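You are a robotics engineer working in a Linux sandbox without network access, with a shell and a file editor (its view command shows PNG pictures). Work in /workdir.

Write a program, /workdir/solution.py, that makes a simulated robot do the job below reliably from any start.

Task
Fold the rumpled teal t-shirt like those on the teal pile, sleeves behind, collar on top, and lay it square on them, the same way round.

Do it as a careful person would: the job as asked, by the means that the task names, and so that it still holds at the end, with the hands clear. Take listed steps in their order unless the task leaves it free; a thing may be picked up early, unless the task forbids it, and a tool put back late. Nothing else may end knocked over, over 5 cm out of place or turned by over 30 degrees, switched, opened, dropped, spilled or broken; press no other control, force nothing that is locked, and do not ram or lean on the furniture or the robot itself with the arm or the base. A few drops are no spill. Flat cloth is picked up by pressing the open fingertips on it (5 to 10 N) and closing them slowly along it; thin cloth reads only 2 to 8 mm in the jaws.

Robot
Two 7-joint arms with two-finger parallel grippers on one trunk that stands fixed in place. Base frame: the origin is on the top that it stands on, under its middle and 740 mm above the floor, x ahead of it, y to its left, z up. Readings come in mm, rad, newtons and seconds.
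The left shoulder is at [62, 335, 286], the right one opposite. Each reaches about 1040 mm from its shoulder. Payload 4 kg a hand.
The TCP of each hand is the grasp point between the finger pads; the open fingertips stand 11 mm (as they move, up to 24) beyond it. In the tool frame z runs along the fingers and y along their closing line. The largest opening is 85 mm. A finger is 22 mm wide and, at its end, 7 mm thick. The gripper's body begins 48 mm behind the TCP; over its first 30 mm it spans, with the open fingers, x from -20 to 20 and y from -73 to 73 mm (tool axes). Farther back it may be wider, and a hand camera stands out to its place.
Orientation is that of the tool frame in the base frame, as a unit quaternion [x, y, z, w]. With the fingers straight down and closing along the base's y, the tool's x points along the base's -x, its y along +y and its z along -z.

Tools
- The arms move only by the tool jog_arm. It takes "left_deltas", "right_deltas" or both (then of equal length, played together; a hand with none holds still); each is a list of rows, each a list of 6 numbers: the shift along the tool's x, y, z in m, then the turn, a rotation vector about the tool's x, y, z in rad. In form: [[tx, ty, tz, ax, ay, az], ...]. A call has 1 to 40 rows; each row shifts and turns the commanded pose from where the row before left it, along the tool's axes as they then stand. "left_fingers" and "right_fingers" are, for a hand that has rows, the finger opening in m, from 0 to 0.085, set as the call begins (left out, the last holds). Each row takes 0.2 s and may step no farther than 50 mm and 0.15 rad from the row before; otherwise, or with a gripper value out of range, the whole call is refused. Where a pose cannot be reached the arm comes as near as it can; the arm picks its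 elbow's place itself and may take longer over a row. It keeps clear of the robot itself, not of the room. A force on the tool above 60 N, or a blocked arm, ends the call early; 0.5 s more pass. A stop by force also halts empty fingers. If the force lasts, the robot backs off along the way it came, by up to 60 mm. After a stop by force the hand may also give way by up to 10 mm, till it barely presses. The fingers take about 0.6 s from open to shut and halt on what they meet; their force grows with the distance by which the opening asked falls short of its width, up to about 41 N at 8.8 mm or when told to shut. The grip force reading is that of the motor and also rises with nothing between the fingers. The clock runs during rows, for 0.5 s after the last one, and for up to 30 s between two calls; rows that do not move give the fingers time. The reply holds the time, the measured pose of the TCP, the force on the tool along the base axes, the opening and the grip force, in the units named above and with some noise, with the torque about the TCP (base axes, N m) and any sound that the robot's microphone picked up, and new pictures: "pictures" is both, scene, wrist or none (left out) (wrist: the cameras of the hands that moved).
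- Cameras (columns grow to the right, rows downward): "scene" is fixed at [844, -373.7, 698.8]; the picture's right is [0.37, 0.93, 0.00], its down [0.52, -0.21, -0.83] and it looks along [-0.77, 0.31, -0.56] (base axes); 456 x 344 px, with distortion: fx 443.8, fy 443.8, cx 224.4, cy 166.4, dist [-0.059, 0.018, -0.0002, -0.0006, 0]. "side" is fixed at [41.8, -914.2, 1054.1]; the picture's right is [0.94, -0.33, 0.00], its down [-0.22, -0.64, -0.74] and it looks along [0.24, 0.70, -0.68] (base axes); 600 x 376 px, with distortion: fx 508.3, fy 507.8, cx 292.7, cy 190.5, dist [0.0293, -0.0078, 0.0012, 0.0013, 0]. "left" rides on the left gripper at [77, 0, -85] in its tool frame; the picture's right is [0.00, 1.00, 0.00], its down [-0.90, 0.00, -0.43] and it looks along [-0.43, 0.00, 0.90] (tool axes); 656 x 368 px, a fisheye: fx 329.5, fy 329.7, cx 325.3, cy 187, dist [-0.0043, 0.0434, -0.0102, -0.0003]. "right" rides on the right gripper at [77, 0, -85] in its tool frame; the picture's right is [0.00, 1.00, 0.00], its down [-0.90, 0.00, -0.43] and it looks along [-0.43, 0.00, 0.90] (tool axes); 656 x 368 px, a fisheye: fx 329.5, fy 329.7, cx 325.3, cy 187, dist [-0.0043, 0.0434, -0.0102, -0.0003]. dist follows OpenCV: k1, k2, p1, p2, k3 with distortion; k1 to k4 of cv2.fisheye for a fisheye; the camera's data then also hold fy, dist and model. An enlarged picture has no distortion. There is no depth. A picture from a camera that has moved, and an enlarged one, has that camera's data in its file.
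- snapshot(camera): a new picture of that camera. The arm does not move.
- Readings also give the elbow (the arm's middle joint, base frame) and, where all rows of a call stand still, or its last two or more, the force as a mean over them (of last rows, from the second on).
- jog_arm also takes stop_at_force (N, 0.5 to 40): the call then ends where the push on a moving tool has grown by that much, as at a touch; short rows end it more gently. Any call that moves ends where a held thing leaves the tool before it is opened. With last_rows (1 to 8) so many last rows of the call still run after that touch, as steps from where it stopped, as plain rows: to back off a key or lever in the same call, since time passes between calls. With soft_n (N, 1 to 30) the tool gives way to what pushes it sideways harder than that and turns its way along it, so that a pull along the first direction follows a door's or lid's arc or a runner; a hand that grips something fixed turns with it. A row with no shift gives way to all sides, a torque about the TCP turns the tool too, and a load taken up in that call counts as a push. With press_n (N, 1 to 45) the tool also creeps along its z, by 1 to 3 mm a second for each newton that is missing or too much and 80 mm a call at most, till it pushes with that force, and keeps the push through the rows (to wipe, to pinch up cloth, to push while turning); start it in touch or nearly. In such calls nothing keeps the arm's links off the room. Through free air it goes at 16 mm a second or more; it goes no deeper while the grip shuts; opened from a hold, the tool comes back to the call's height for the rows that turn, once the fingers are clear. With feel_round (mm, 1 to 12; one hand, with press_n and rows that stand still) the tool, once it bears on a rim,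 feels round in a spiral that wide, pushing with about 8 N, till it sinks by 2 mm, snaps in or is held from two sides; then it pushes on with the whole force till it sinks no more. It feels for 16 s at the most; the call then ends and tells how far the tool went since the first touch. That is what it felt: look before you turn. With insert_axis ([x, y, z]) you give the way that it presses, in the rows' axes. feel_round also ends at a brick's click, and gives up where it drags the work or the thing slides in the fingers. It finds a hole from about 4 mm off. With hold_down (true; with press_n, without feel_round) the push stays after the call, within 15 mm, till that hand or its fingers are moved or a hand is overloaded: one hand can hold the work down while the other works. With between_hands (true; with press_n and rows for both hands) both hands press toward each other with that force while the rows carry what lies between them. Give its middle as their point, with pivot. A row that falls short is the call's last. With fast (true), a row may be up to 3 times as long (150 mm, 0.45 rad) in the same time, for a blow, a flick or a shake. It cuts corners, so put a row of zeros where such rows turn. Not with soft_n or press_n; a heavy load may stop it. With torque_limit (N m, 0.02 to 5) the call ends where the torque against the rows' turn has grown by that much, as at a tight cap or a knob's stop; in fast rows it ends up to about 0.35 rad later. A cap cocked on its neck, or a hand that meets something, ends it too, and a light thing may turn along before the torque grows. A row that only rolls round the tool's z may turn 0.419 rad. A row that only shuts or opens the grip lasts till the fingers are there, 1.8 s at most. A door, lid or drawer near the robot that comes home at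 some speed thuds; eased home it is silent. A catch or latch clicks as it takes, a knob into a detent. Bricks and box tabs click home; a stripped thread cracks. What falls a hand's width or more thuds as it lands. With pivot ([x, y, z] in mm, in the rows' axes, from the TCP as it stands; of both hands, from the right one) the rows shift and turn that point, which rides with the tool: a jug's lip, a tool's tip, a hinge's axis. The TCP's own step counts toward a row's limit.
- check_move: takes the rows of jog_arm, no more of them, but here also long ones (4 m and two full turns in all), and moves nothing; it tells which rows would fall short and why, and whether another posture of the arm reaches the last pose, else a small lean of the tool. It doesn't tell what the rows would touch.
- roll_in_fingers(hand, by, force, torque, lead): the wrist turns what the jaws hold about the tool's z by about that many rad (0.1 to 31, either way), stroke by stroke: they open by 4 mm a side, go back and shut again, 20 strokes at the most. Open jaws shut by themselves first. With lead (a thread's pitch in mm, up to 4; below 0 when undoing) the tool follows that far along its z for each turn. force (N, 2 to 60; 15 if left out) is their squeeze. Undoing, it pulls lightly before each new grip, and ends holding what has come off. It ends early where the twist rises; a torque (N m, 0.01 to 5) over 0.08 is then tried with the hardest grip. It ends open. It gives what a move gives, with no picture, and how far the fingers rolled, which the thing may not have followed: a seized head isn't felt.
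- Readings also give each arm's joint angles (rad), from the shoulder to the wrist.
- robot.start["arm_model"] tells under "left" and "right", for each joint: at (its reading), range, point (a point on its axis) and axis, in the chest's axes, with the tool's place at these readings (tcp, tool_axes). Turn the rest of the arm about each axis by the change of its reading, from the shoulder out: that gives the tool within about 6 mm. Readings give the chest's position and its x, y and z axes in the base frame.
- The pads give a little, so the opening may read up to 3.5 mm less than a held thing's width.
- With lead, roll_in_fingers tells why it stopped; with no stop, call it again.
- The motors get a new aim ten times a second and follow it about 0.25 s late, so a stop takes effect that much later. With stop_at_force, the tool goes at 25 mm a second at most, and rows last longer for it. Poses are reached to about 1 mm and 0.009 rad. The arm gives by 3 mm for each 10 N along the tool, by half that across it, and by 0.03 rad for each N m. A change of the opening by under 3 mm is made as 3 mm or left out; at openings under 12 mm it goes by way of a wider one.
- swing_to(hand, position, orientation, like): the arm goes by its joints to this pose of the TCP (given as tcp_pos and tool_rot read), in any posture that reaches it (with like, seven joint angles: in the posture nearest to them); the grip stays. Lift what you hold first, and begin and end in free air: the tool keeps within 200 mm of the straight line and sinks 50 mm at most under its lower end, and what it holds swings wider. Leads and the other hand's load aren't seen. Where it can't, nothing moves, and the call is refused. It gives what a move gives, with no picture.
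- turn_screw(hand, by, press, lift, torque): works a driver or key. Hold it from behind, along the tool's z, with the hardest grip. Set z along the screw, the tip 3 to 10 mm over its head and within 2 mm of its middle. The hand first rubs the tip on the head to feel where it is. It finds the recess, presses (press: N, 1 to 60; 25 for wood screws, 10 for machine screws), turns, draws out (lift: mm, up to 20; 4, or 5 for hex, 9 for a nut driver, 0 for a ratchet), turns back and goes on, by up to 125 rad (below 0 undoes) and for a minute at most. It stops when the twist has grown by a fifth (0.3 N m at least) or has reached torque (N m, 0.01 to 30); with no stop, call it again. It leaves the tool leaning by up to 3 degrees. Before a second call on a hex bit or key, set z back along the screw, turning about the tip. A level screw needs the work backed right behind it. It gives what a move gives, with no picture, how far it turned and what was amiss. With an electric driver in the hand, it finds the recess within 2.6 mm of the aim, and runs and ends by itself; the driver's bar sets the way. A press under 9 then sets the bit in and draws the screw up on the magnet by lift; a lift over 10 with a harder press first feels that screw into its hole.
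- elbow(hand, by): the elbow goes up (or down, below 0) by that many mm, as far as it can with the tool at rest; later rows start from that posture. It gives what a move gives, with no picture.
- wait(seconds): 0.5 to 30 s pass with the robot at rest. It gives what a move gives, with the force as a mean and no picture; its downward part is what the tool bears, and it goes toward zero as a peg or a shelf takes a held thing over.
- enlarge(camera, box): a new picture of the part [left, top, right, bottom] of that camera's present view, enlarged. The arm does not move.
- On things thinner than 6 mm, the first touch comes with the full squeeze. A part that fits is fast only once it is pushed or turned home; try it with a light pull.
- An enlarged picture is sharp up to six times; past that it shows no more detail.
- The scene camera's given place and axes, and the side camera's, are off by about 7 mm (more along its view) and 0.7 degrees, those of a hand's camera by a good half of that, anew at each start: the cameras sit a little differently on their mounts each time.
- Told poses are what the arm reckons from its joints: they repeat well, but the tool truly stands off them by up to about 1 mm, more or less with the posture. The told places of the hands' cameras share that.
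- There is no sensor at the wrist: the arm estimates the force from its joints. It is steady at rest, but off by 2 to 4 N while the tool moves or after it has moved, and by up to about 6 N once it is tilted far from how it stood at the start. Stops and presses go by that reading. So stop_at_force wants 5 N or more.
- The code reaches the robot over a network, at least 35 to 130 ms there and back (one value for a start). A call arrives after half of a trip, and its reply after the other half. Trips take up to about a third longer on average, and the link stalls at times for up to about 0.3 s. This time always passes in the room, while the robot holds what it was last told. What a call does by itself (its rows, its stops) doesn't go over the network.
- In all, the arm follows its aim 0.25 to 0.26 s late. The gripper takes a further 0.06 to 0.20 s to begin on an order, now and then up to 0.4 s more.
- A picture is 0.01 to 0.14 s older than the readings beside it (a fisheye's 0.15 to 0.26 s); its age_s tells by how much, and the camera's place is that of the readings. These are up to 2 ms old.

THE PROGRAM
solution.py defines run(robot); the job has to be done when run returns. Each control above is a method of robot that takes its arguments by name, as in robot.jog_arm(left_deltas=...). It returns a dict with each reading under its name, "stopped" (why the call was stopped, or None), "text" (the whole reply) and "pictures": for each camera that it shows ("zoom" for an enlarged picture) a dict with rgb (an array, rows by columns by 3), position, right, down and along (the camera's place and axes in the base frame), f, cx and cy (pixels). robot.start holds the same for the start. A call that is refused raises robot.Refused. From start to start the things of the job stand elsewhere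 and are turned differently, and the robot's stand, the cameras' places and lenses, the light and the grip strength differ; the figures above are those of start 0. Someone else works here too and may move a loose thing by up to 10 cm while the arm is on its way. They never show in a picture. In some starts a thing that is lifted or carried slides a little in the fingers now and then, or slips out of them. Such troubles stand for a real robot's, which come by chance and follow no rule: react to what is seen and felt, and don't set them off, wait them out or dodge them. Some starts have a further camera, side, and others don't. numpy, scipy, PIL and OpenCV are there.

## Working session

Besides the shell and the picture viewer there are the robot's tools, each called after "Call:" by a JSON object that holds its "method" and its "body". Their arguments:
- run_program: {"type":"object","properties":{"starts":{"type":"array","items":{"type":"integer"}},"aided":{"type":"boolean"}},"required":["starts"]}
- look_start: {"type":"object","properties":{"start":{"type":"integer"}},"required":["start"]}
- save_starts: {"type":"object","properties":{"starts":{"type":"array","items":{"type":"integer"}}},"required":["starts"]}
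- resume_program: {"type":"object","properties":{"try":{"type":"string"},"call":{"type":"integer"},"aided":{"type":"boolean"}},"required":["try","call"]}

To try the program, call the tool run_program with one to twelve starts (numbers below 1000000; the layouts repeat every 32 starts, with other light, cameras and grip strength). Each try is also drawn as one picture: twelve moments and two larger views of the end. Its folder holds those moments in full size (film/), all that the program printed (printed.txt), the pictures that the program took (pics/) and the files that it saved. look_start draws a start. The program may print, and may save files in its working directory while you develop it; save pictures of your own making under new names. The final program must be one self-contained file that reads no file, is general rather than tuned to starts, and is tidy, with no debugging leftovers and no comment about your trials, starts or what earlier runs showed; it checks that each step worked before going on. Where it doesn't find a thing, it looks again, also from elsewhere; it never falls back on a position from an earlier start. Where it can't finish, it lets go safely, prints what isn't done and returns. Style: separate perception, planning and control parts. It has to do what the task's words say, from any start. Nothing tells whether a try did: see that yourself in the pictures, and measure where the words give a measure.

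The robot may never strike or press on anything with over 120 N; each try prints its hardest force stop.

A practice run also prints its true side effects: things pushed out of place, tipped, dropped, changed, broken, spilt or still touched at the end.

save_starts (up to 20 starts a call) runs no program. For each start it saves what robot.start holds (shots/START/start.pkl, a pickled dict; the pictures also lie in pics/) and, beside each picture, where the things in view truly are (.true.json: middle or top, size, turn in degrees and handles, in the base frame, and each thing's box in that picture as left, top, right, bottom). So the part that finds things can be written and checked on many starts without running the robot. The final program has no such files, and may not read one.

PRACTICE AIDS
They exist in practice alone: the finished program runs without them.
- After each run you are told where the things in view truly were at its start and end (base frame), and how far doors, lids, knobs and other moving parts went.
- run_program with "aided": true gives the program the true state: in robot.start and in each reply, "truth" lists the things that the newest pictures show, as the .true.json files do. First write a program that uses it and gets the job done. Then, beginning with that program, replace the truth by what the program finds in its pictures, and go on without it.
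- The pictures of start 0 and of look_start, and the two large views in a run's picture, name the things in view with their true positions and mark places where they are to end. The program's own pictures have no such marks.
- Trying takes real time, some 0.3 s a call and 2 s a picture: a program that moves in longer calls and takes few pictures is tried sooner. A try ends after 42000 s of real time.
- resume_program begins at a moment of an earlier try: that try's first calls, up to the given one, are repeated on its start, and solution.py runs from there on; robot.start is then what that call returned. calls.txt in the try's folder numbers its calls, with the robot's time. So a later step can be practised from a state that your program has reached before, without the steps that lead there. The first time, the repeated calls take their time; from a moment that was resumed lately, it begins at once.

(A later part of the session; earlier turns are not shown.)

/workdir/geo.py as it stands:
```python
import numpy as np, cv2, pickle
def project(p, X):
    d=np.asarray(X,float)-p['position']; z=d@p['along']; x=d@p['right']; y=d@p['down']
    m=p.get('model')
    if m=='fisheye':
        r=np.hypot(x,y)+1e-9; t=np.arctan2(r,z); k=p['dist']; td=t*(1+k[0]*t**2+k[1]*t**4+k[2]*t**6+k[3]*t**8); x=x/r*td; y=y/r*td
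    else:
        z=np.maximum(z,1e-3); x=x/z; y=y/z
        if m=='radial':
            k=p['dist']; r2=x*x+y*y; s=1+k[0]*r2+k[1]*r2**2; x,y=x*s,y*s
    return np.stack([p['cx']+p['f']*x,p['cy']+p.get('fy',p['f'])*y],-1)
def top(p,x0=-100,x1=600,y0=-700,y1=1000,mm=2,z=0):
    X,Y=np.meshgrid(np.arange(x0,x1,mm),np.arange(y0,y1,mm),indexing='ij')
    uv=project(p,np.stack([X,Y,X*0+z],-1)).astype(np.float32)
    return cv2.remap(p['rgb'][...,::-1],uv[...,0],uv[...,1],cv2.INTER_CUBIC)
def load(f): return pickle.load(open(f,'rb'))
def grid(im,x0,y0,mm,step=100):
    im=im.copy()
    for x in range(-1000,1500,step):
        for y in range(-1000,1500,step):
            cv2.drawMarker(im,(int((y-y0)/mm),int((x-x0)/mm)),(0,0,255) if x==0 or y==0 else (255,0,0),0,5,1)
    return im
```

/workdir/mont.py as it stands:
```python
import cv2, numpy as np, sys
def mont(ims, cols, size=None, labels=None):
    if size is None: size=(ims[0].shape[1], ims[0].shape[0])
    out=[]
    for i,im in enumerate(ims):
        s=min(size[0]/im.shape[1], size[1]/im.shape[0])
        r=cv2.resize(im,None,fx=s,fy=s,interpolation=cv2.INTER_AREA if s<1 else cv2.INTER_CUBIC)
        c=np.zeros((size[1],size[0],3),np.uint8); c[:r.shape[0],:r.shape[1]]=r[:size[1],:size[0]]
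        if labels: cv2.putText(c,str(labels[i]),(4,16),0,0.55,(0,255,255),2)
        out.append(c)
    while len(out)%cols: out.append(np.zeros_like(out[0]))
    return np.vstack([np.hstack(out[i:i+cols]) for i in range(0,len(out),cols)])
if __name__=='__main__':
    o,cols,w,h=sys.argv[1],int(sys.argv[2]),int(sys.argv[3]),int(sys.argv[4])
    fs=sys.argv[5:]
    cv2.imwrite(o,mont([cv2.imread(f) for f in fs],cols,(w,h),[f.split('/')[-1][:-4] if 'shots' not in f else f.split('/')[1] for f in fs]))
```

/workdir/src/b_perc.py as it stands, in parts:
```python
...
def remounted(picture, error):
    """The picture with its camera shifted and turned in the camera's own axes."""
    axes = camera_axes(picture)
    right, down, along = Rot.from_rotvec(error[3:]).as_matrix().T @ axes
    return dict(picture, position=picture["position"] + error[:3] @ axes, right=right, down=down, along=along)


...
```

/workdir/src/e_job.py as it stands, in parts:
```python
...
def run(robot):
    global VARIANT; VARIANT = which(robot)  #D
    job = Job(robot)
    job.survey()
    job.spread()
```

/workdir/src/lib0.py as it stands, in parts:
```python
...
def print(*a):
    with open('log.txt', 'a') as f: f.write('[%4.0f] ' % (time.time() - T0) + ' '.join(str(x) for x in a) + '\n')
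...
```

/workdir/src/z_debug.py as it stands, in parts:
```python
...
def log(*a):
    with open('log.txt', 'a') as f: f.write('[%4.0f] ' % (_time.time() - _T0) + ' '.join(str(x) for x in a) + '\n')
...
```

```bash
cd /workdir && for k in 0 1 2 3 4 5 6 7 8 9 10 11; do echo "== $k"; grep -E 'STATE|SETBACK|NOTE|edge|span' runs/009_start$k/log.txt | cut -c1-220; done
```

```text
== 0
[  28] edge 480.0 mount {'left': [7.7, -2.1, 6.2, -3.1, 2.6, -7.5], 'right': [5.6, -1.5, 3.3, -7.5, 5.3, 2.5]}
[  31] STATE None area 29856.0 misfit 91.8 187.2 [ 271.2 -214. ] 121 307 425 hem None print 0
[ 369] STATE drawn area 58532.0 misfit 46.5 84.3 [336.2 189.6] -94 307 425 hem None print 0
[ 701]       NOTE stopped in row 1 (right hand): the force on the tool changed by as much as was asked; the commanded pose now lies on the row's line, as far along as the tool got
[ 701] span 484.70124819315254
[ 824] STATE stretched area 110108.0 misfit 16.3 72.5 [288.4 174.6] -93 308 425 hem (array([ 432.3, -175.3]), array([433.7, 147.5])) print 1176
[ 974] hem span 264.8746837332746 turn 0.1482780626366207 yaw [0, 0]
[1212] STATE laid area 147944.0 misfit 2.9 8.9 [48.3 -5. ] 0 325 448 hem (array([ 59.7, 141.4]), array([  49.4, -150.9])) print 0
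== 1
[  28] edge 480.0 mount {'left': [-0.4, 1.0, -1.6, 1.8, 1.2, -3.7], 'right': [-6.1, -1.1, -2.4, -1.6, 3.0, -0.4]}
[  32] STATE None area 30176.0 misfit 90.4 185.9 [ 255.8 -317.7] 89 307 425 hem None print 0
[ 394] STATE drawn area 59116.0 misfit 43.5 88.5 [298.6 156.5] -87 307 425 hem None print 260
[ 770]       NOTE stopped in row 1 (left hand): the force on the tool changed by as much as was asked; the commanded pose now lies on the row's line, as far along as the tool got
[ 770] span 486.4049753035016
[ 926] STATE stretched area 114872.0 misfit 15.5 65.5 [304.5 147.4] -101 315 425 hem (array([ 418. , -207.2]), array([442.6, 114.6])) print 492
[1103] hem span 264.644314136133 turn -4.37222320402077 yaw [0, 0]
[1284] STATE laid area 147456.0 misfit 3.4 9.8 [46.4  8. ] 0 315 454 hem (array([ 54.4, 145. ]), array([  52.8, -139.5])) print 0
== 2
[  30] edge 480.0 mount {'left': [4.0, -3.6, -8.0, 2.2, 4.5, 6.6], 'right': [-3.9, -0.4, 1.1, -0.5, -7.2, 5.5]}
[  33] STATE None area 28852.0 misfit 92.8 188.6 [340.6  66.3] -145 307 425 hem None print 0
[ 363] STATE drawn area 63080.0 misfit 41.7 81.8 [339.  180.6] -92 307 425 hem None print 0
[ 712]       NOTE stopped in row 1 (left hand): the force on the tool changed by as much as was asked; the commanded pose now lies on the row's line, as far along as the tool got
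[ 712] span 490.10449906116963
[ 844] STATE stretched area 110756.0 misfit 17.4 66.8 [305.3 147.4] -101 320 425 hem (array([ 412.5, -217.1]), array([446.6, 110.6])) print 0
[1012] hem span 271.48085724953063 turn -5.538248689021316 yaw [0, 0]
[1216] STATE laid area 140744.0 misfit 2.5 7.4 [42.9  6.6] -1 319 434 hem (array([ 52. , 157.7]), array([  44.4, -153.4])) print 0
== 3
[  29] edge 478.0 mount {'left': [-0.9, -0.1, 2.9, -0.6, -2.4, -7.5], 'right': [-0.5, 1.1, -6.1, -8.1, 2.8, 3.1]}
[  32] STATE None area 28552.0 misfit 92.7 191.0 [351.1  27.2] -139 307 425 hem None print 0
[ 391] STATE drawn area 58580.0 misfit 45.7 91.5 [336.9 178.8] -93 307 425 hem None print 0
[ 762]       NOTE stopped in row 2 (left hand): the force on the tool changed by as much as was asked; the commanded pose now lies on the row's line, as far along as the tool got
[ 762] span 492.20000000000005
[ 913] STATE stretched area 61728.0 misfit 44.5 107.1 [252.3 136.1] -113 307 425 hem None print 1516
[1133]       NOTE stopped in row 2 (right hand): the force on the tool changed by as much as was asked; the commanded pose now lies on the row's line, as far along as the tool got
[1133] span 400.3003122656788
[1233] STATE stretched area 119320.0 misfit 4.6 14.9 [247.2 225.9] -86 307 434 hem None print 0
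[1425]       NOTE stopped in row 2 (left hand): the force on the tool changed by as much as was asked; the commanded pose now lies on the row's line, as far along as the tool got
[1425] span 446.30040331597286
[1488] STATE stretched area 68676.0 misfit 38.0 104.6 [ 278.  -216.1] 111 307 425 hem None print 476
[1628]       NOTE stopped in row 2 (left hand): the force on the tool changed by as much as was asked; the commanded pose now lies on the row's line, as far along as the tool got
[1628] span 415.200590076652
[1699] STATE stretched area 84952.0 misfit 28.1 92.8 [ 311.4 -164.4] 117 307 425 hem None print 1092
[1890]       NOTE stopped in row 3 (right hand): the force on the tool changed by as much as was asked; the commanded pose now lies on the row's line, as far along as the tool got
[1890] span 476.00009453780575
[1950] STATE stretched area 41160.0 misfit 59.7 126.3 [ 222.7 -182.7] 103 307 425 hem None print 40
[2125]       NOTE stopped in row 2 (right hand): the force on the tool changed by as much as was asked; the commanded pose now lies on the row's line, as far along as the tool got
[2125] span 351.6046074783435
== 4
[  32] edge 480.0 mount {'left': [0.3, 4.1, -2.0, -3.1, 4.3, -0.3], 'right': [-0.7, -2.4, -5.5, 5.2, 1.4, 1.7]}
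[  36] STATE None area 29484.0 misfit 92.1 186.2 [ 208.2 -215.9] 85 307 425 hem None print 0
[ 367] STATE drawn area 65212.0 misfit 43.0 90.2 [270.5 159.3] -95 307 425 hem None print 0
[ 710] span 570.0
[ 818] STATE stretched area 87480.0 misfit 26.5 73.2 [252.1 150.9] -111 307 425 hem None print 0
[1029]       NOTE stopped in row 2 (right hand): the force on the tool changed by as much as was asked; the commanded pose now lies on the row's line, as far along as the tool got
[1029] span 479.91504456518135
[1125] STATE stretched area 115456.0 misfit 17.0 79.2 [272.1 205.2] -90 323 425 hem (array([ 446.8, -120.3]), array([424.2, 195.4])) print 0
[1252] hem span 262.5098235337462 turn 4.504259963841577 yaw [0, 0]
[1388] STATE laid area 136056.0 misfit 3.4 9.7 [47.6  3.6] 2 320 438 hem (array([ 50.9, 172.4]), array([  64.9, -154.2])) print 0
== 5
[  32] edge 480.0 mount {'left': [-0.2, -2.5, 2.8, 7.1, -2.6, -5.7], 'right': [3.0, -5.2, -9.5, -3.3, 0.1, 7.6]}
[  36] STATE None area 29152.0 misfit 92.1 189.7 [412.2   8.2] -141 307 425 hem None print 0
[ 434] STATE drawn area 63516.0 misfit 44.7 87.4 [330.7 168.5] -90 307 425 hem None print 2796
[ 689]       NOTE stopped in row 1 (right hand): the force on the tool changed by as much as was asked; the commanded pose now lies on the row's line, as far along as the tool got
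[ 689] span 482.4017516551945
[ 820] STATE stretched area 111980.0 misfit 16.5 68.8 [ 270.9 -203.1] 89 317 425 hem (array([ 422.7, -202.5]), array([440.8, 126.4])) print 2736
[ 980] hem span 267.4141402970198 turn -3.134759264530061 yaw [0, 0]
[1199] STATE laid area 147996.0 misfit 2.2 6.0 [43.6 -1.1] -1 329 448 hem (array([ 52.8, 154.1]), array([  52.5, -158.2])) print 0
== 6
[  33] edge 480.0 mount {'left': [0.8, -4.5, 4.0, -1.4, -1.3, -2.9], 'right': [-3.3, -2.9, 0.9, -0.5, 4.0, -0.1]}
[  37] STATE None area 29564.0 misfit 91.9 186.3 [ 324.7 -167.8] 105 307 425 hem None print 0
[ 533] STATE drawn area 55040.0 misfit 48.5 86.0 [339.  177.6] -91 307 425 hem None print 0
[ 820]       NOTE stopped in row 2 (right hand): the force on the tool changed by as much as was asked; the commanded pose now lies on the row's line, as far along as the tool got
[ 820] span 499.2016927054635
[ 950] STATE stretched area 54752.0 misfit 51.5 119.1 [255.5 161. ] -106 307 425 hem None print 1488
[1216]       NOTE stopped in row 2 (right hand): the force on the tool changed by as much as was asked; the commanded pose now lies on the row's line, as far along as the tool got
[1216] span 375.3022515253539
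[1305] STATE stretched area 106304.0 misfit 13.5 43.2 [266.4 212.3] -89 307 425 hem (array([ 414.1, -158.6]), array([361.2, 198.4])) print 0
[1344] hem span 302.89728130896816 turn 8.073550086340674 yaw [0, 0]
[1458] STATE laid area 124004.0 misfit 10.6 29.7 [ 213.  -222.5] 97 320 439 hem None print 4204
[1460]       NOTE right hand out of reach, approached as far as the arm can: row 4 (row 4: the arm would meet the other arm; short by 10.0 mm and 0.017 rad)
[1460]       NOTE right hand out of reach, approached as far as the arm can: row 1 (row 1: the arm would meet the other arm; short by 44.0 mm and 0.052 rad)
[1462] SETBACK the cloth is not in the fingers
[1467] STATE None area 124004.0 misfit 10.7 31.5 [ 212.2 -223.4] 96 321 439 hem None print 4152
[1468]       NOTE right hand out of reach, approached as far as the arm can: row 4 (row 4: the arm would meet the other arm; short by 7.0 mm and 0.017 rad)
[1469]       NOTE right hand out of reach, approached as far as the arm can: row 1 (row 1: the arm would meet the other arm; short by 44.0 mm and 0.052 rad)
[1471] SETBACK the cloth is not in the fingers
[1475] STATE None area 124056.0 misfit 10.6 29.4 [ 212.5 -222.9] 97 319 439 hem None print 4200
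[1477]       NOTE right hand out of reach, approached as far as the arm can: row 4 (row 4: the arm would meet the other arm; short by 6.0 mm and 0.017 rad)
[1477]       NOTE right hand out of reach, approached as far as the arm can: row 1 (row 1: the arm would meet the other arm; short by 44.0 mm and 0.07 rad)
[1479] SETBACK the cloth is not in the fingers
== 7
[  29] edge 480.0 mount {'left': [1.8, 2.9, -3.6, 6.2, 3.1, -0.4], 'right': [-4.1, 2.4, -1.8, 3.9, -0.2, 5.7]}
[  33] STATE None area 29160.0 misfit 92.5 188.4 [ 294.3 -168.2] 107 307 425 hem None print 0
[ 435] STATE drawn area 48904.0 misfit 53.6 103.0 [307.6 134. ] -84 307 425 hem None print 1360
[ 855]       NOTE stopped in row 1 (right hand): the force on the tool changed by as much as was asked; the commanded pose now lies on the row's line, as far along as the tool got
[ 855] span 452.5001767955456
[1030] STATE stretched area 103008.0 misfit 16.5 71.1 [ 255.8 -193.5] 91 307 425 hem (array([ 387.2, -190.4]), array([401.9, 141.2])) print 1796
[1168] hem span 271.95122103448887 turn -2.5509647211160313 yaw [0, 0]
[1343] STATE laid area 149112.0 misfit 2.9 7.2 [43.6  5. ] -4 335 427 hem (array([ 57.6, 160.8]), array([  42.6, -146.9])) print 0
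== 8
[  32] edge 480.0 mount {'left': [6.6, 1.3, -0.5, -5.4, 2.1, 0.0], 'right': [3.6, 2.8, -2.0, -0.8, -2.8, -1.4]}
[  36] STATE None area 29440.0 misfit 91.5 187.8 [ 242.3 -100.8] 88 307 425 hem None print 0
[ 362] STATE drawn area 58864.0 misfit 45.3 82.2 [326.2 183. ] -90 307 425 hem None print 0
[ 707]       NOTE stopped in row 2 (right hand): the force on the tool changed by as much as was asked; the commanded pose now lies on the row's line, as far along as the tool got
[ 707] span 514.4060750030077
[ 826] STATE stretched area 120260.0 misfit 16.8 63.4 [313.6 169.7] -97 327 425 hem (array([ 459.2, -194.4]), array([453.6, 148.4])) print 892
[ 901] hem span 272.88831004031607 turn -0.6636873763214624 yaw [0, 0]
[1156] STATE laid area 138516.0 misfit 3.3 9.7 [41.3  5. ] -1 328 434 hem (array([ 47.5, 173. ]), array([  48.4, -156.3])) print 0
== 9
[  29] edge 480.0 mount {'left': [6.4, -0.4, -5.0, 4.8, -3.3, -0.4], 'right': [2.3, -4.2, -0.6, -2.8, 1.0, -5.3]}
[  32] STATE None area 29584.0 misfit 91.4 185.4 [233.7 -55.1] 101 307 425 hem None print 0
[ 384] STATE drawn area 62328.0 misfit 42.2 105.3 [300.1 135.9] -95 307 425 hem None print 0
[ 745]       NOTE stopped in row 2 (right hand): the force on the tool changed by as much as was asked; the commanded pose now lies on the row's line, as far along as the tool got
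[ 745] span 504.6077684697294
[ 875] STATE stretched area 66492.0 misfit 42.2 119.7 [261.5 165.5] -109 307 425 hem None print 760
[1143]       NOTE stopped in row 1 (left hand): the force on the tool changed by as much as was asked; the commanded pose now lies on the row's line, as far along as the tool got
[1143] span 363.20012389865724
[1271] STATE stretched area 112448.0 misfit 8.8 30.0 [268.8 216.2] -86 307 425 hem (array([ 417.5, -167.7]), array([406.7, 209.7])) print 0
[1369] hem span 319.5825838374647 turn 1.6367011185014917 yaw [0, 0]
[1476] STATE laid area 115168.0 misfit 6.0 23.8 [223.1 187.6] -99 307 437 hem None print 720
[1617] STATE drawn area 56708.0 misfit 49.7 93.0 [314.8 174.5] -85 307 425 hem None print 12
[1716]       NOTE stopped in row 2 (left hand): the force on the tool changed by as much as was asked; the commanded pose now lies on the row's line, as far along as the tool got
[1716] span 510.201411209338
[1796] STATE stretched area 51032.0 misfit 56.0 99.8 [178.4 186. ] -85 307 425 hem None print 0
[1936]       NOTE stopped in row 3 (right hand): the force on the tool changed by as much as was asked; the commanded pose now lies on the row's line, as far along as the tool got
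[1936] span 536.10302181577
== 10
[  32] edge 482.0 mount {'left': [0.5, 2.7, 6.2, -7.7, 3.2, 4.7], 'right': [-1.0, -1.7, -5.0, -4.2, -0.0, 1.3]}
[  36] STATE None area 29880.0 misfit 90.9 184.7 [ 320.8 -281.3] 122 307 425 hem None print 0
[ 383] STATE drawn area 59436.0 misfit 43.3 85.9 [347.1 174.9] -93 307 425 hem None print 0
[ 731]       NOTE stopped in row 2 (right hand): the force on the tool changed by as much as was asked; the commanded pose now lies on the row's line, as far along as the tool got
[ 731] span 493.70405102652336
[ 846] STATE stretched area 114336.0 misfit 17.8 62.2 [ 328.3 -197.8] 94 322 425 hem (array([ 480.6, -180.5]), array([473.1, 134.2])) print 1540
[1024] hem span 258.8607001262298 turn 1.790411951487613 yaw [0, 0]
[1221] STATE laid area 137144.0 misfit 2.9 9.5 [ 43.3 -12.9] -1 309 434 hem (array([ 51.4, 124.6]), array([  46.1, -154.1])) print 0
== 11
[  29] edge 480.0 mount {'left': [1.5, -1.1, 2.0, -5.2, 4.4, 2.5], 'right': [4.9, -1.3, 3.9, -0.5, -1.4, 10.2]}
[  32] STATE None area 29500.0 misfit 92.1 187.6 [ 281.2 -233.8] 110 307 425 hem None print 0
[ 391] STATE drawn area 60876.0 misfit 44.0 79.4 [339.7 185.6] -92 307 425 hem None print 0
[ 796]       NOTE stopped in row 1 (right hand): the force on the tool changed by as much as was asked; the commanded pose now lies on the row's line, as far along as the tool got
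[ 796] span 489.304087454826
[ 911] STATE stretched area 117548.0 misfit 17.0 72.9 [281.2 176.4] -90 326 425 hem (array([ 444.5, -176.7]), array([423.2, 160.7])) print 2036
[1080] hem span 274.031672203055 turn 3.6164676570487018 yaw [0, 0]
[1259] STATE laid area 133196.0 misfit 3.5 10.0 [47.7 23.8] -2 312 425 hem (array([ 59.5, 163.1]), array([  47.5, -132.9])) print 0
```

```bash
cd /workdir && ./tv.py 009 4 1.5 '-1'
```

```text
(no output)
```

View /workdir/v/a.jpg

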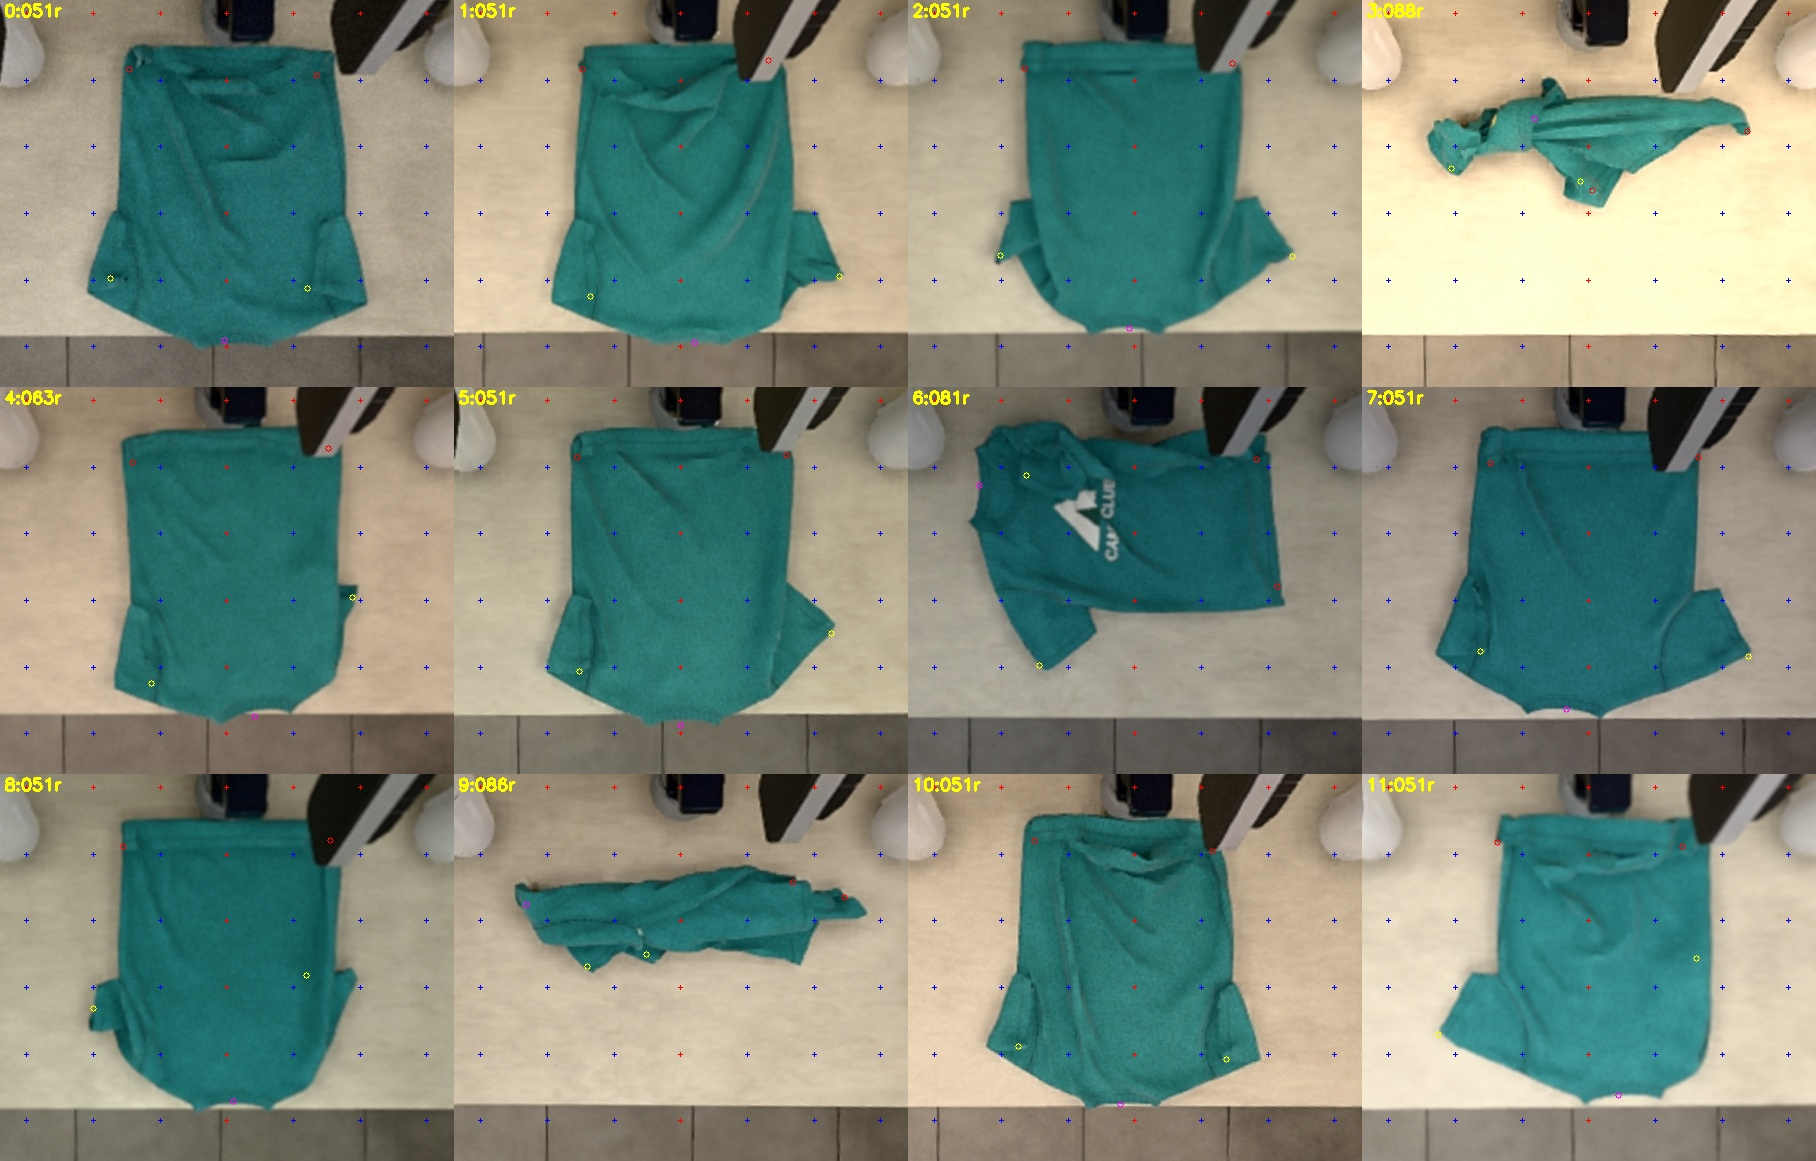

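```bash
cd /workdir && ./tv.py 009 4 1.5 '13' && cp v/a.jpg v/b.jpg && ./tv.py 009 4 1.5 '11' 100 500 -340 340 5; cat runs/009_start0/log.txt | cut -c1-230
```

```text
[   0]       TRUE [[233, -58, 35], [249, -77, 1], [227, -148, 1], [163, -3, 11]] neck [160, -121, 2] open 0.17 top 92.0 
[   5]   #1 swing_to t=8.3 | l [460, 21, 373] F[0, 0, 0] w85.2 | r [400, -330, 450] F[2, -2, 2] w85.2 
[  11]   #2 swing_to t=15.8 | l [400, 330, 450] F[-1, -2, 0] w85.2 | r [400, -330, 450] F[2, -2, 2] w85.2 
[  13]   #3 jog_arm t=18.4 | l [229, 600, 478] F[0, 0, -1] w85.2 | r [330, -150, 300] F[1, -2, 1] w85.2 
[  13]       TRUE [[233, -58, 35], [249, -77, 1], [227, -148, 1], [163, -3, 11]] neck [160, -121, 2] open 0.17 top 92.0 
[  17]   #6 jog_arm t=23.2 | l [279, 559, 328] F[1, -1, 0] w85.2 | r [300, -130, 451] F[2, -1, 0] w85.2 
[  18]       TRUE [[233, -58, 35], [249, -77, 1], [227, -148, 1], [163, -3, 11]] neck [160, -121, 2] open 0.17 top 92.0 
[  22]   #9 jog_arm t=27.3 | l [330, 249, 300] F[-1, 0, -1] w85.2 | r [330, -250, 280] F[0, -3, 2] w85.2 
[  23]       TRUE [[233, -58, 35], [249, -77, 1], [227, -148, 1], [163, -3, 11]] neck [160, -121, 2] open 0.17 top 92.0 
[  26]   #12 jog_arm t=30.6 | l [245, 149, 550] F[-1, -1, -1] w85.2 | r [245, -150, 551] F[0, 0, 0] w85.2 
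[  27]       TRUE [[233, -58, 35], [249, -77, 1], [227, -148, 1], [163, -3, 11]] neck [160, -121, 2] open 0.17 top 92.0 
[  28] edge 480.0 mount {'left': [7.7, -2.1, 6.2, -3.1, 2.6, -7.5], 'right': [5.6, -1.5, 3.3, -7.5, 5.3, 2.5]}
[  30]   #15 jog_arm t=32.8 | l [245, 150, 550] F[-1, -1, -1] w85.2 | r [245, -150, 551] F[0, 0, 0] w85.2 
[  30]       TRUE [[233, -58, 35], [249, -77, 1], [227, -148, 1], [163, -3, 11]] neck [160, -121, 2] open 0.17 top 92.0 
[  31] STATE None area 29856.0 misfit 91.8 187.2 [ 271.2 -214. ] 121 307 425 hem None print 0
[  31] pinch {'right': array([153.4, -19.7,  21.6, -54.5,   0. ,  -0. ])}
[  34]   #18 jog_arm t=35.3 | r [153, -20, 113] F[-2, -1, 0] w45.2 
[  42]   #19 jog_arm t=36.5 | r [152, -19, 27] F[0, 0, 1] w45.2 
[  62]   #20 jog_arm t=37.6 | r [152, -19, 22] F[0, -1, 3] w45.2 
[  94]   #21 jog_arm t=39.0 | r [152, -18, 24] F[2, -1, 8] w3.6 
[ 208]   #22 jog_arm t=44.2 | l [243, 560, 548] F[-1, -2, 0] w85.2 | r [302, 288, 638] F[-2, 1, -1] w3.6 
[ 314]   #23 jog_arm t=48.8 | r [301, -270, 42] F[0, -2, 0] w3.6 
[ 352]   #24 jog_arm t=50.9 | r [300, -271, 42] F[1, -1, -1] w44.8 
[ 365]   #25 jog_arm t=52.2 | r [300, -271, 152] F[0, -1, 1] w44.8 
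[ 367]   #26 jog_arm t=54.4 | l [244, 149, 549] F[2, 0, 0] w85.2 | r [247, -151, 547] F[1, 0, 0] w84.8 
[ 368]       TRUE [[353, 41, 6], [303, 182, 2], [297, 203, 19], [297, -269, 20]] neck [242, -60, 9] open 0.36 top 35.0 
[ 369] STATE drawn area 58532.0 misfit 46.5 84.3 [336.2 189.6] -94 307 425 hem None print 0
[ 369] pinch {'left': array([307. , 190. ,  21.6,  86.4,   0. ,   0. ]), 'right': array([ 318.9, -270.3,   21.6,   79.7,    0. ,    0. ])}
[ 371]   #29 jog_arm t=57.5 | l [308, 188, 111] F[0, -2, 0] w45.2 | r [318, -271, 109] F[0, -1, 1] w44.8 
[ 381]   #30 jog_arm t=58.6 | l [309, 187, 26] F[0, 0, 7] w45.6 | r [319, -271, 23] F[0, -2, 7] w44.8 
[ 398]   #31 jog_arm t=59.8 | l [309, 187, 27] F[0, 0, 7] w45.6 | r [319, -271, 23] F[0, -2, 7] w44.8 
[ 583]   #32 jog_arm t=65.3 | l [309, 187, 29] F[-1, -2, 7] w4.0 | r [320, -271, 25] F[1, -2, 7] w7.2 
[ 659]   #33 jog_arm t=68.2 | l [380, 223, 437] F[1, -1, -2] w4.0 | r [380, -225, 438] F[-1, 0, 0] w7.2 
[ 701]   #34 jog_arm t=70.1 | l [379, 242, 437] F[2, -5, 0] w4.4 | r [380, -243, 438] F[0, 4, 1] w7.6 stopped in row 1 (right hand): the force on the tool changed by as much as was asked; the commanded pose now lies on the row's l
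[ 701]       NOTE stopped in row 1 (right hand): the force on the tool changed by as much as was asked; the commanded pose now lies on the row's line, as far along as the tool got
[ 701] span 484.70124819315254
[ 778]   #35 jog_arm t=73.5 | l [172, 223, 50] F[1, -2, 0] w4.0 | r [173, -219, 48] F[1, 0, 3] w7.2 
[ 800]   #36 jog_arm t=74.6 | l [172, 223, 50] F[1, -1, 1] w45.6 | r [173, -219, 48] F[0, 0, 3] w45.2 
[ 817]   #37 jog_arm t=75.8 | l [172, 222, 159] F[0, 0, -1] w45.6 | r [172, -218, 159] F[2, -2, 1] w45.2 
[ 821]   #38 jog_arm t=78.7 | l [245, 152, 549] F[2, -1, 0] w85.2 | r [246, -150, 549] F[0, 0, 2] w85.2 
[ 823]       TRUE [[429, -183, 10], [433, 137, 2], [173, 253, 10], [178, -238, 25]] neck [139, -1, 2] open 0.62 top 42.0 
[ 824] STATE stretched area 110108.0 misfit 16.3 72.5 [288.4 174.6] -93 308 425 hem (array([ 432.3, -175.3]), array([433.7, 147.5])) print 1176
[ 824] pinch {'left': array([421.7, 127.6,  23.1,  -0.3,   0. ,  -0. ]), 'right': array([ 422.4, -151.3,   23.1,   -0.3,    0. ,   -0. ])}
[ 826]   #41 jog_arm t=82.5 | l [422, 132, 113] F[2, 1, 0] w32.0 | r [426, -155, 115] F[1, -2, 0] w32.4 
[ 834]   #42 jog_arm t=83.6 | l [424, 132, 27] F[-1, -1, 2] w32.0 | r [426, -156, 28] F[0, 0, 2] w32.4 
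[ 852]   #43 jog_arm t=84.8 | l [424, 132, 26] F[-2, 0, 6] w32.0 | r [426, -156, 26] F[-1, -1, 6] w32.4 
[ 974]   #44 jog_arm t=90.3 | l [424, 132, 27] F[0, -2, 6] w2.8 | r [427, -154, 26] F[-2, 0, 7] w4.0 
[ 974] hem span 264.8746837332746 turn 0.1482780626366207 yaw [0, 0]
[1053]   #45 jog_arm t=94.5 | l [400, 132, 507] F[2, 0, -1] w2.8 | r [399, -130, 506] F[0, -1, -1] w4.0 
[1121]   #46 jog_arm t=99.1 | l [90, 132, 29] F[0, -1, 8] w2.4 | r [91, -133, 28] F[2, -1, 14] w4.0 
[1153]   #47 jog_arm t=101.2 | l [89, 133, 30] F[-3, -1, 0] w36.4 | r [90, -133, 28] F[0, -2, 3] w35.6 
[1169]   #48 jog_arm t=102.3 | l [90, 133, 136] F[-2, -2, 0] w36.4 | r [90, -132, 135] F[1, -3, 2] w36.0 
[1209]   #49 jog_arm t=105.2 | l [245, 149, 547] F[-1, 1, 0] w84.8 | r [244, -147, 547] F[0, -1, 0] w85.2 
[1211]       TRUE [[84, -146, 18], [93, 134, 6], [413, 121, 12], [397, -175, 23]] neck [490, -4, 1] open 0.81 top 37.0 
[1212] STATE laid area 147944.0 misfit 2.9 8.9 [48.3 -5. ] 0 325 448 hem (array([ 59.7, 141.4]), array([  49.4, -150.9])) print 0
```

View /workdir/v/a.jpg

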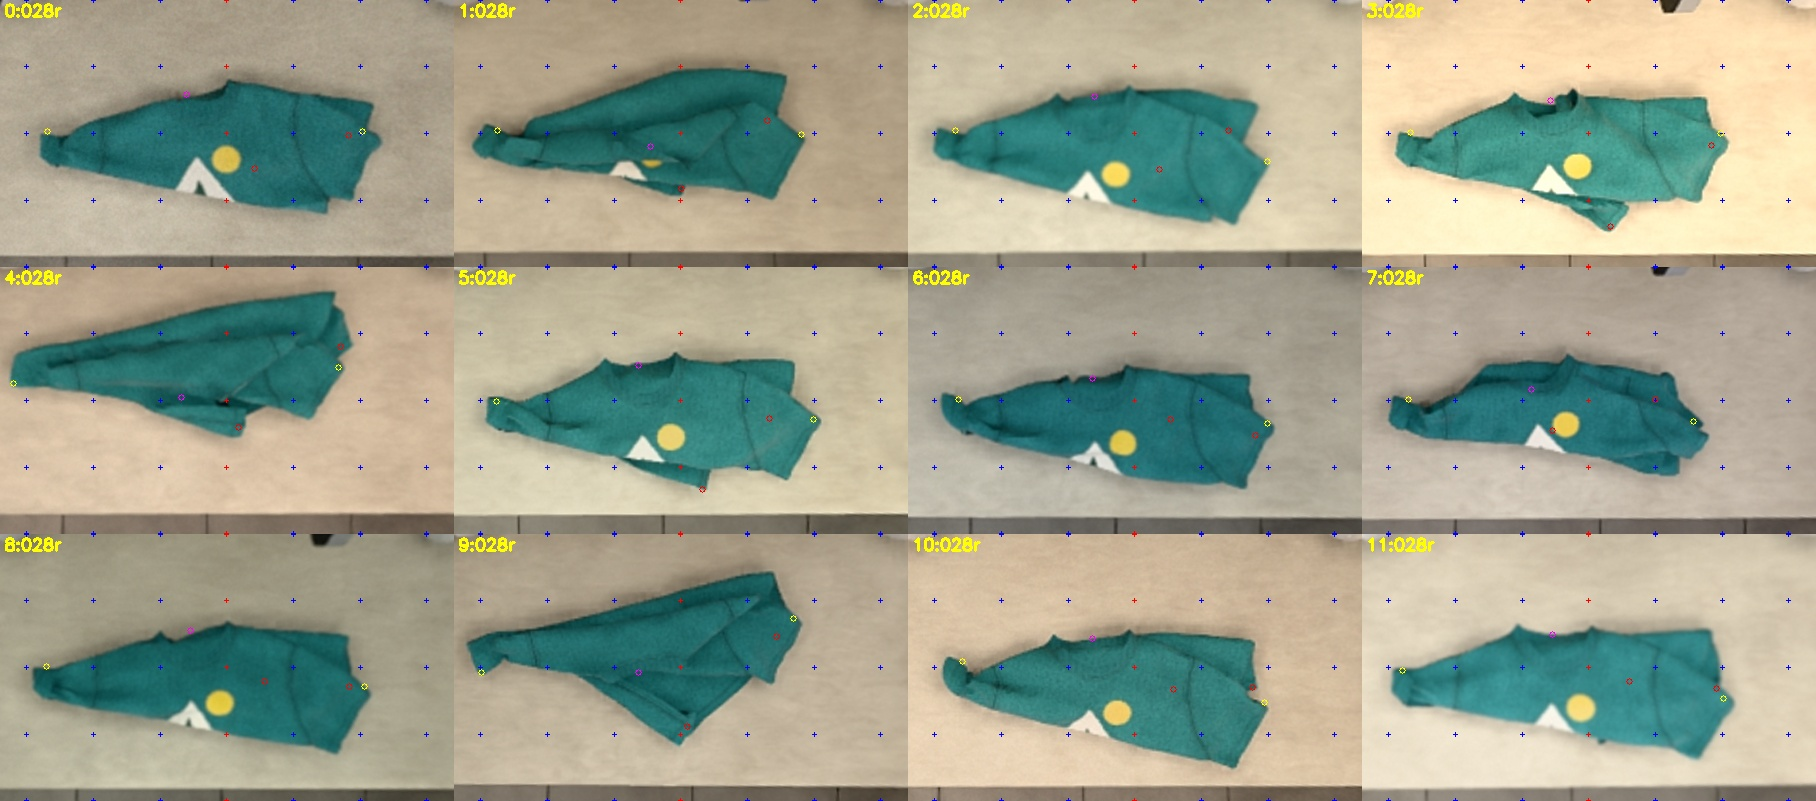

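View /workdir/v/b.jpg

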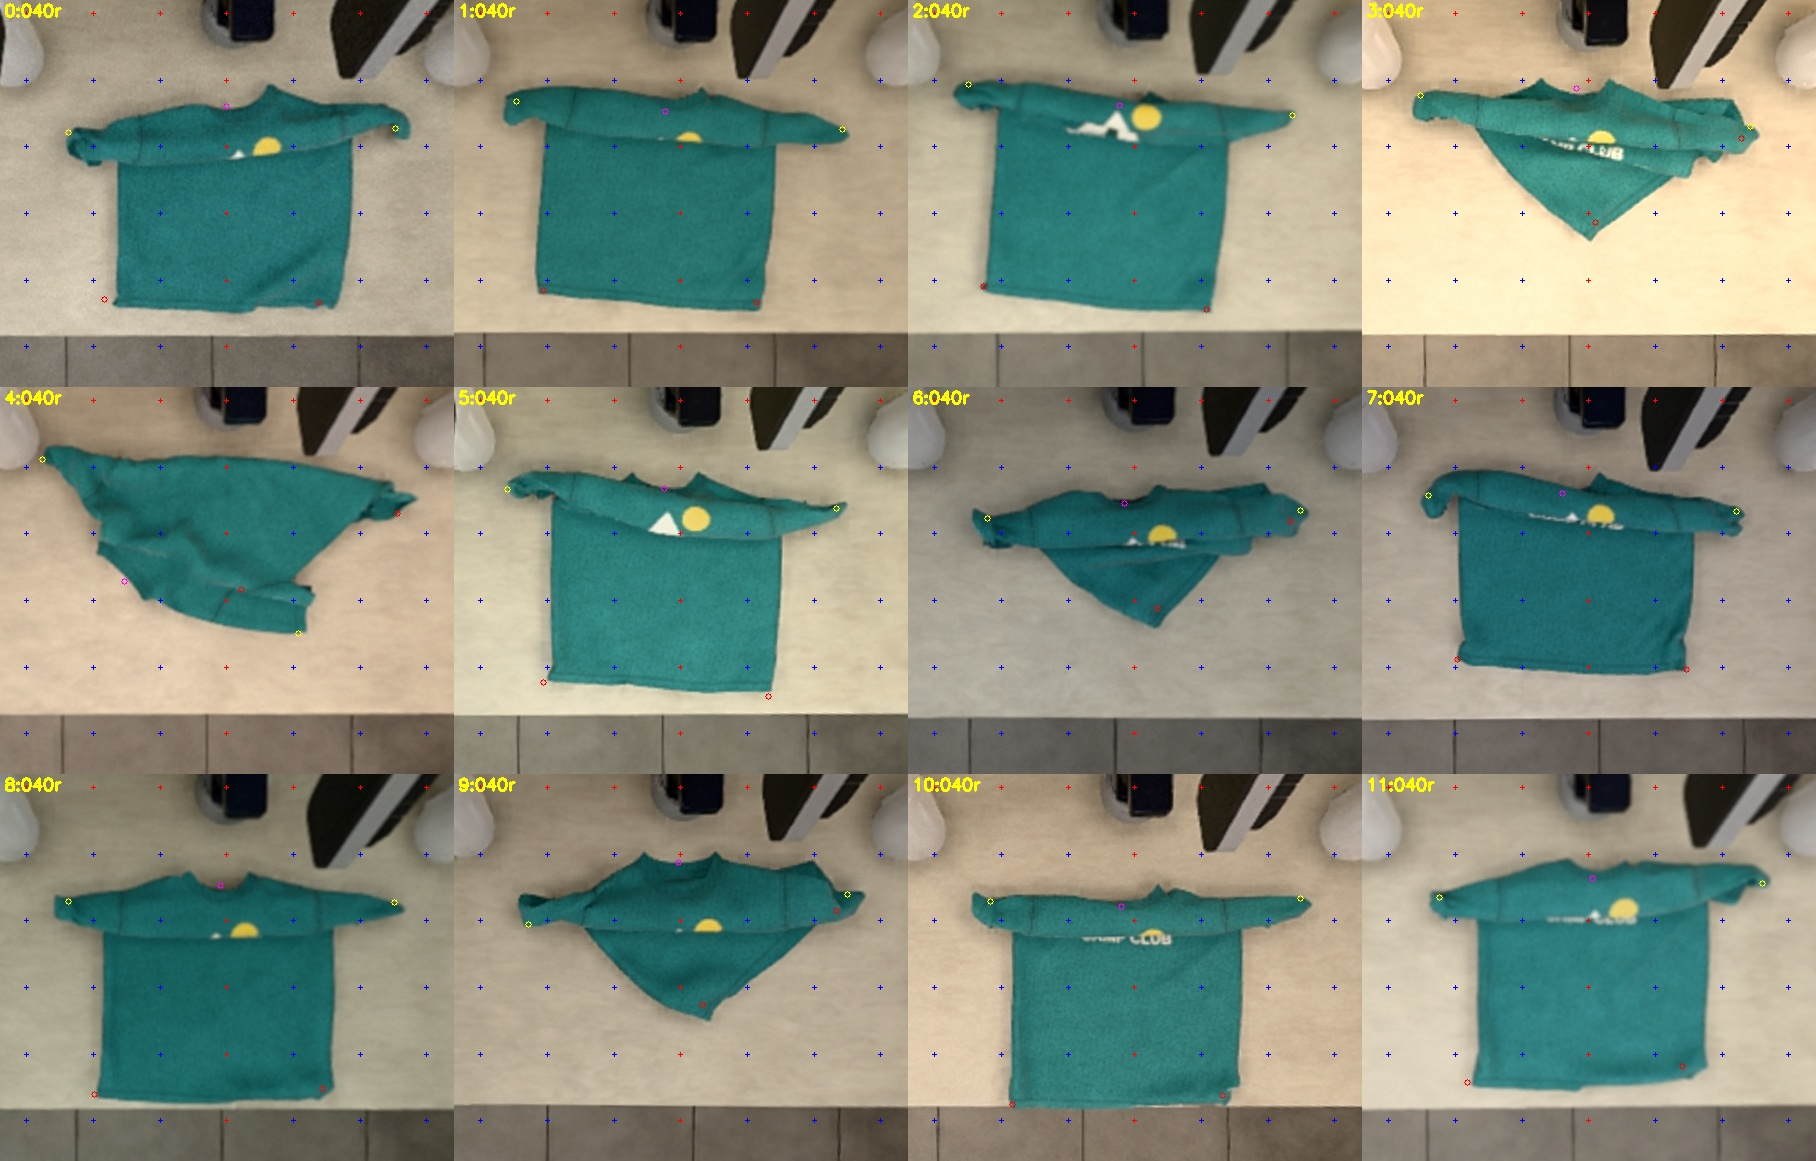

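```bash
cd /workdir && cat > data.py <<'EOF'
"""looks(run) -> list of (label, pictures(list, remounted), truth)"""
import glob,pickle,re,ast,numpy as np,solution as S
def mounts(d):
    for l in open(d+'/log.txt'):
        if 'mount {' in l:
            m=ast.literal_eval(l[l.index('{'):]); return {h:np.array(v)/[1,1,1,1000,1000,1000] for h,v in m.items()}
    return {h:np.zeros(6) for h in S.HANDS}
def looks(run,first=15):
    out=[]
    for d in sorted([d for r in run.split(',') for d in glob.glob(f'runs/{r}' if 'start' in r else f'runs/{r}*')],key=lambda s:(s[:8],len(s),s)):
        M=mounts(d); last=-5
        for f in sorted(glob.glob(d+'/c*.pkl')):
            n=int(f[-7:-4])
            if n<first: continue
            D=pickle.load(open(f,'rb'))
            ps=[S.remounted(p,M[c]) for c,p in D['pictures'].items() if c in M]
            if not ps: continue
            t=next((t for t in D['truth'] or [] if t['name']=='teal t-shirt'),None)
            if n==last+1: out[-1][1].extend(ps); out[-1][2]=out[-1][2] or t
            else: out.append([d[5:8]+'/'+d.split('start')[-1]+':%d'%n,ps,t,D['truth']])
            last=n
    return out
EOF
cat > /tmp/t1.py <<'EOF'
import sys; sys.path.insert(0,'/workdir')
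from data import *
import cv2
from mont import mont
from geo import *
ims=[];lab=[]
for name,ps,t,_ in looks('009_start3,009_start4,009_start6,009_start9',45):
    im=grid(top(ps[0],0,560,-340,340,1.9,5),0,-340,1.9)
    for k,c in enumerate(t['own_corners']+[t['neck']]): cv2.circle(im,(int((c[1]+340)/1.9),int((c[0])/1.9)),3,[(0,0,255),(0,0,255),(0,255,255),(0,255,255),(255,0,255)][k],1)
    ims.append(im);lab.append(name)
cv2.imwrite('v/a.jpg',mont(ims,5,None,lab))
print(_)
EOF
python3 /tmp/t1.py; cat geo.py mont.py | head -60
```

```text
[{'name': 'teal t-shirt', 'centre': [194.0, -27.0, 17.0], 'corners': [[234.0, -211.0, 6.0], [190.0, 262.0, 25.0], [165.0, 245.0, 6.0], [147.0, -252.0, 2.0]], 'top_z': 51.0, 'own_corners': [[165.0, 245.0, 6.0], [142.0, 168.0, 3.0], [268.0, -140.0, 1.0], [250.0, -52.0, 1.0]], 'lies_open': 0.3, 'neck': [175.0, -232.0, 9.0]}]
import numpy as np, cv2, pickle
def project(p, X):
    d=np.asarray(X,float)-p['position']; z=d@p['along']; x=d@p['right']; y=d@p['down']
    m=p.get('model')
    if m=='fisheye':
        r=np.hypot(x,y)+1e-9; t=np.arctan2(r,z); k=p['dist']; td=t*(1+k[0]*t**2+k[1]*t**4+k[2]*t**6+k[3]*t**8); x=x/r*td; y=y/r*td
    else:
        z=np.maximum(z,1e-3); x=x/z; y=y/z
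        if m=='radial':
            k=p['dist']; r2=x*x+y*y; s=1+k[0]*r2+k[1]*r2**2; x,y=x*s,y*s
    return np.stack([p['cx']+p['f']*x,p['cy']+p.get('fy',p['f'])*y],-1)
def top(p,x0=-100,x1=600,y0=-700,y1=1000,mm=2,z=0):
    X,Y=np.meshgrid(np.arange(x0,x1,mm),np.arange(y0,y1,mm),indexing='ij')
    uv=project(p,np.stack([X,Y,X*0+z],-1)).astype(np.float32)
    return cv2.remap(p['rgb'][...,::-1],uv[...,0],uv[...,1],cv2.INTER_CUBIC)
def load(f): return pickle.load(open(f,'rb'))
def grid(im,x0,y0,mm,step=100):
    im=im.copy()
    for x in range(-1000,1500,step):
        for y in range(-1000,1500,step):
            cv2.drawMarker(im,(int((y-y0)/mm),int((x-x0)/mm)),(0,0,255) if x==0 or y==0 else (255,0,0),0,5,1)
    return im
import cv2, numpy as np, sys
def mont(ims, cols, size=None, labels=None):
    if size is None: size=(ims[0].shape[1], ims[0].shape[0])
    out=[]
    for i,im in enumerate(ims):
        s=min(size[0]/im.shape[1], size[1]/im.shape[0])
        r=cv2.resize(im,None,fx=s,fy=s,interpolation=cv2.INTER_AREA if s<1 else cv2.INTER_CUBIC)
        c=np.zeros((size[1],size[0],3),np.uint8); c[:r.shape[0],:r.shape[1]]=r[:size[1],:size[0]]
        if labels: cv2.putText(c,str(labels[i]),(4,16),0,0.55,(0,255,255),2)
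        out.append(c)
    while len(out)%cols: out.append(np.zeros_like(out[0]))
    return np.vstack([np.hstack(out[i:i+cols]) for i in range(0,len(out),cols)])
if __name__=='__main__':
    o,cols,w,h=sys.argv[1],int(sys.argv[2]),int(sys.argv[3]),int(sys.argv[4])
    fs=sys.argv[5:]
    cv2.imwrite(o,mont([cv2.imread(f) for f in fs],cols,(w,h),[f.split('/')[-1][:-4] if 'shots' not in f else f.split('/')[1] for f in fs]))
```

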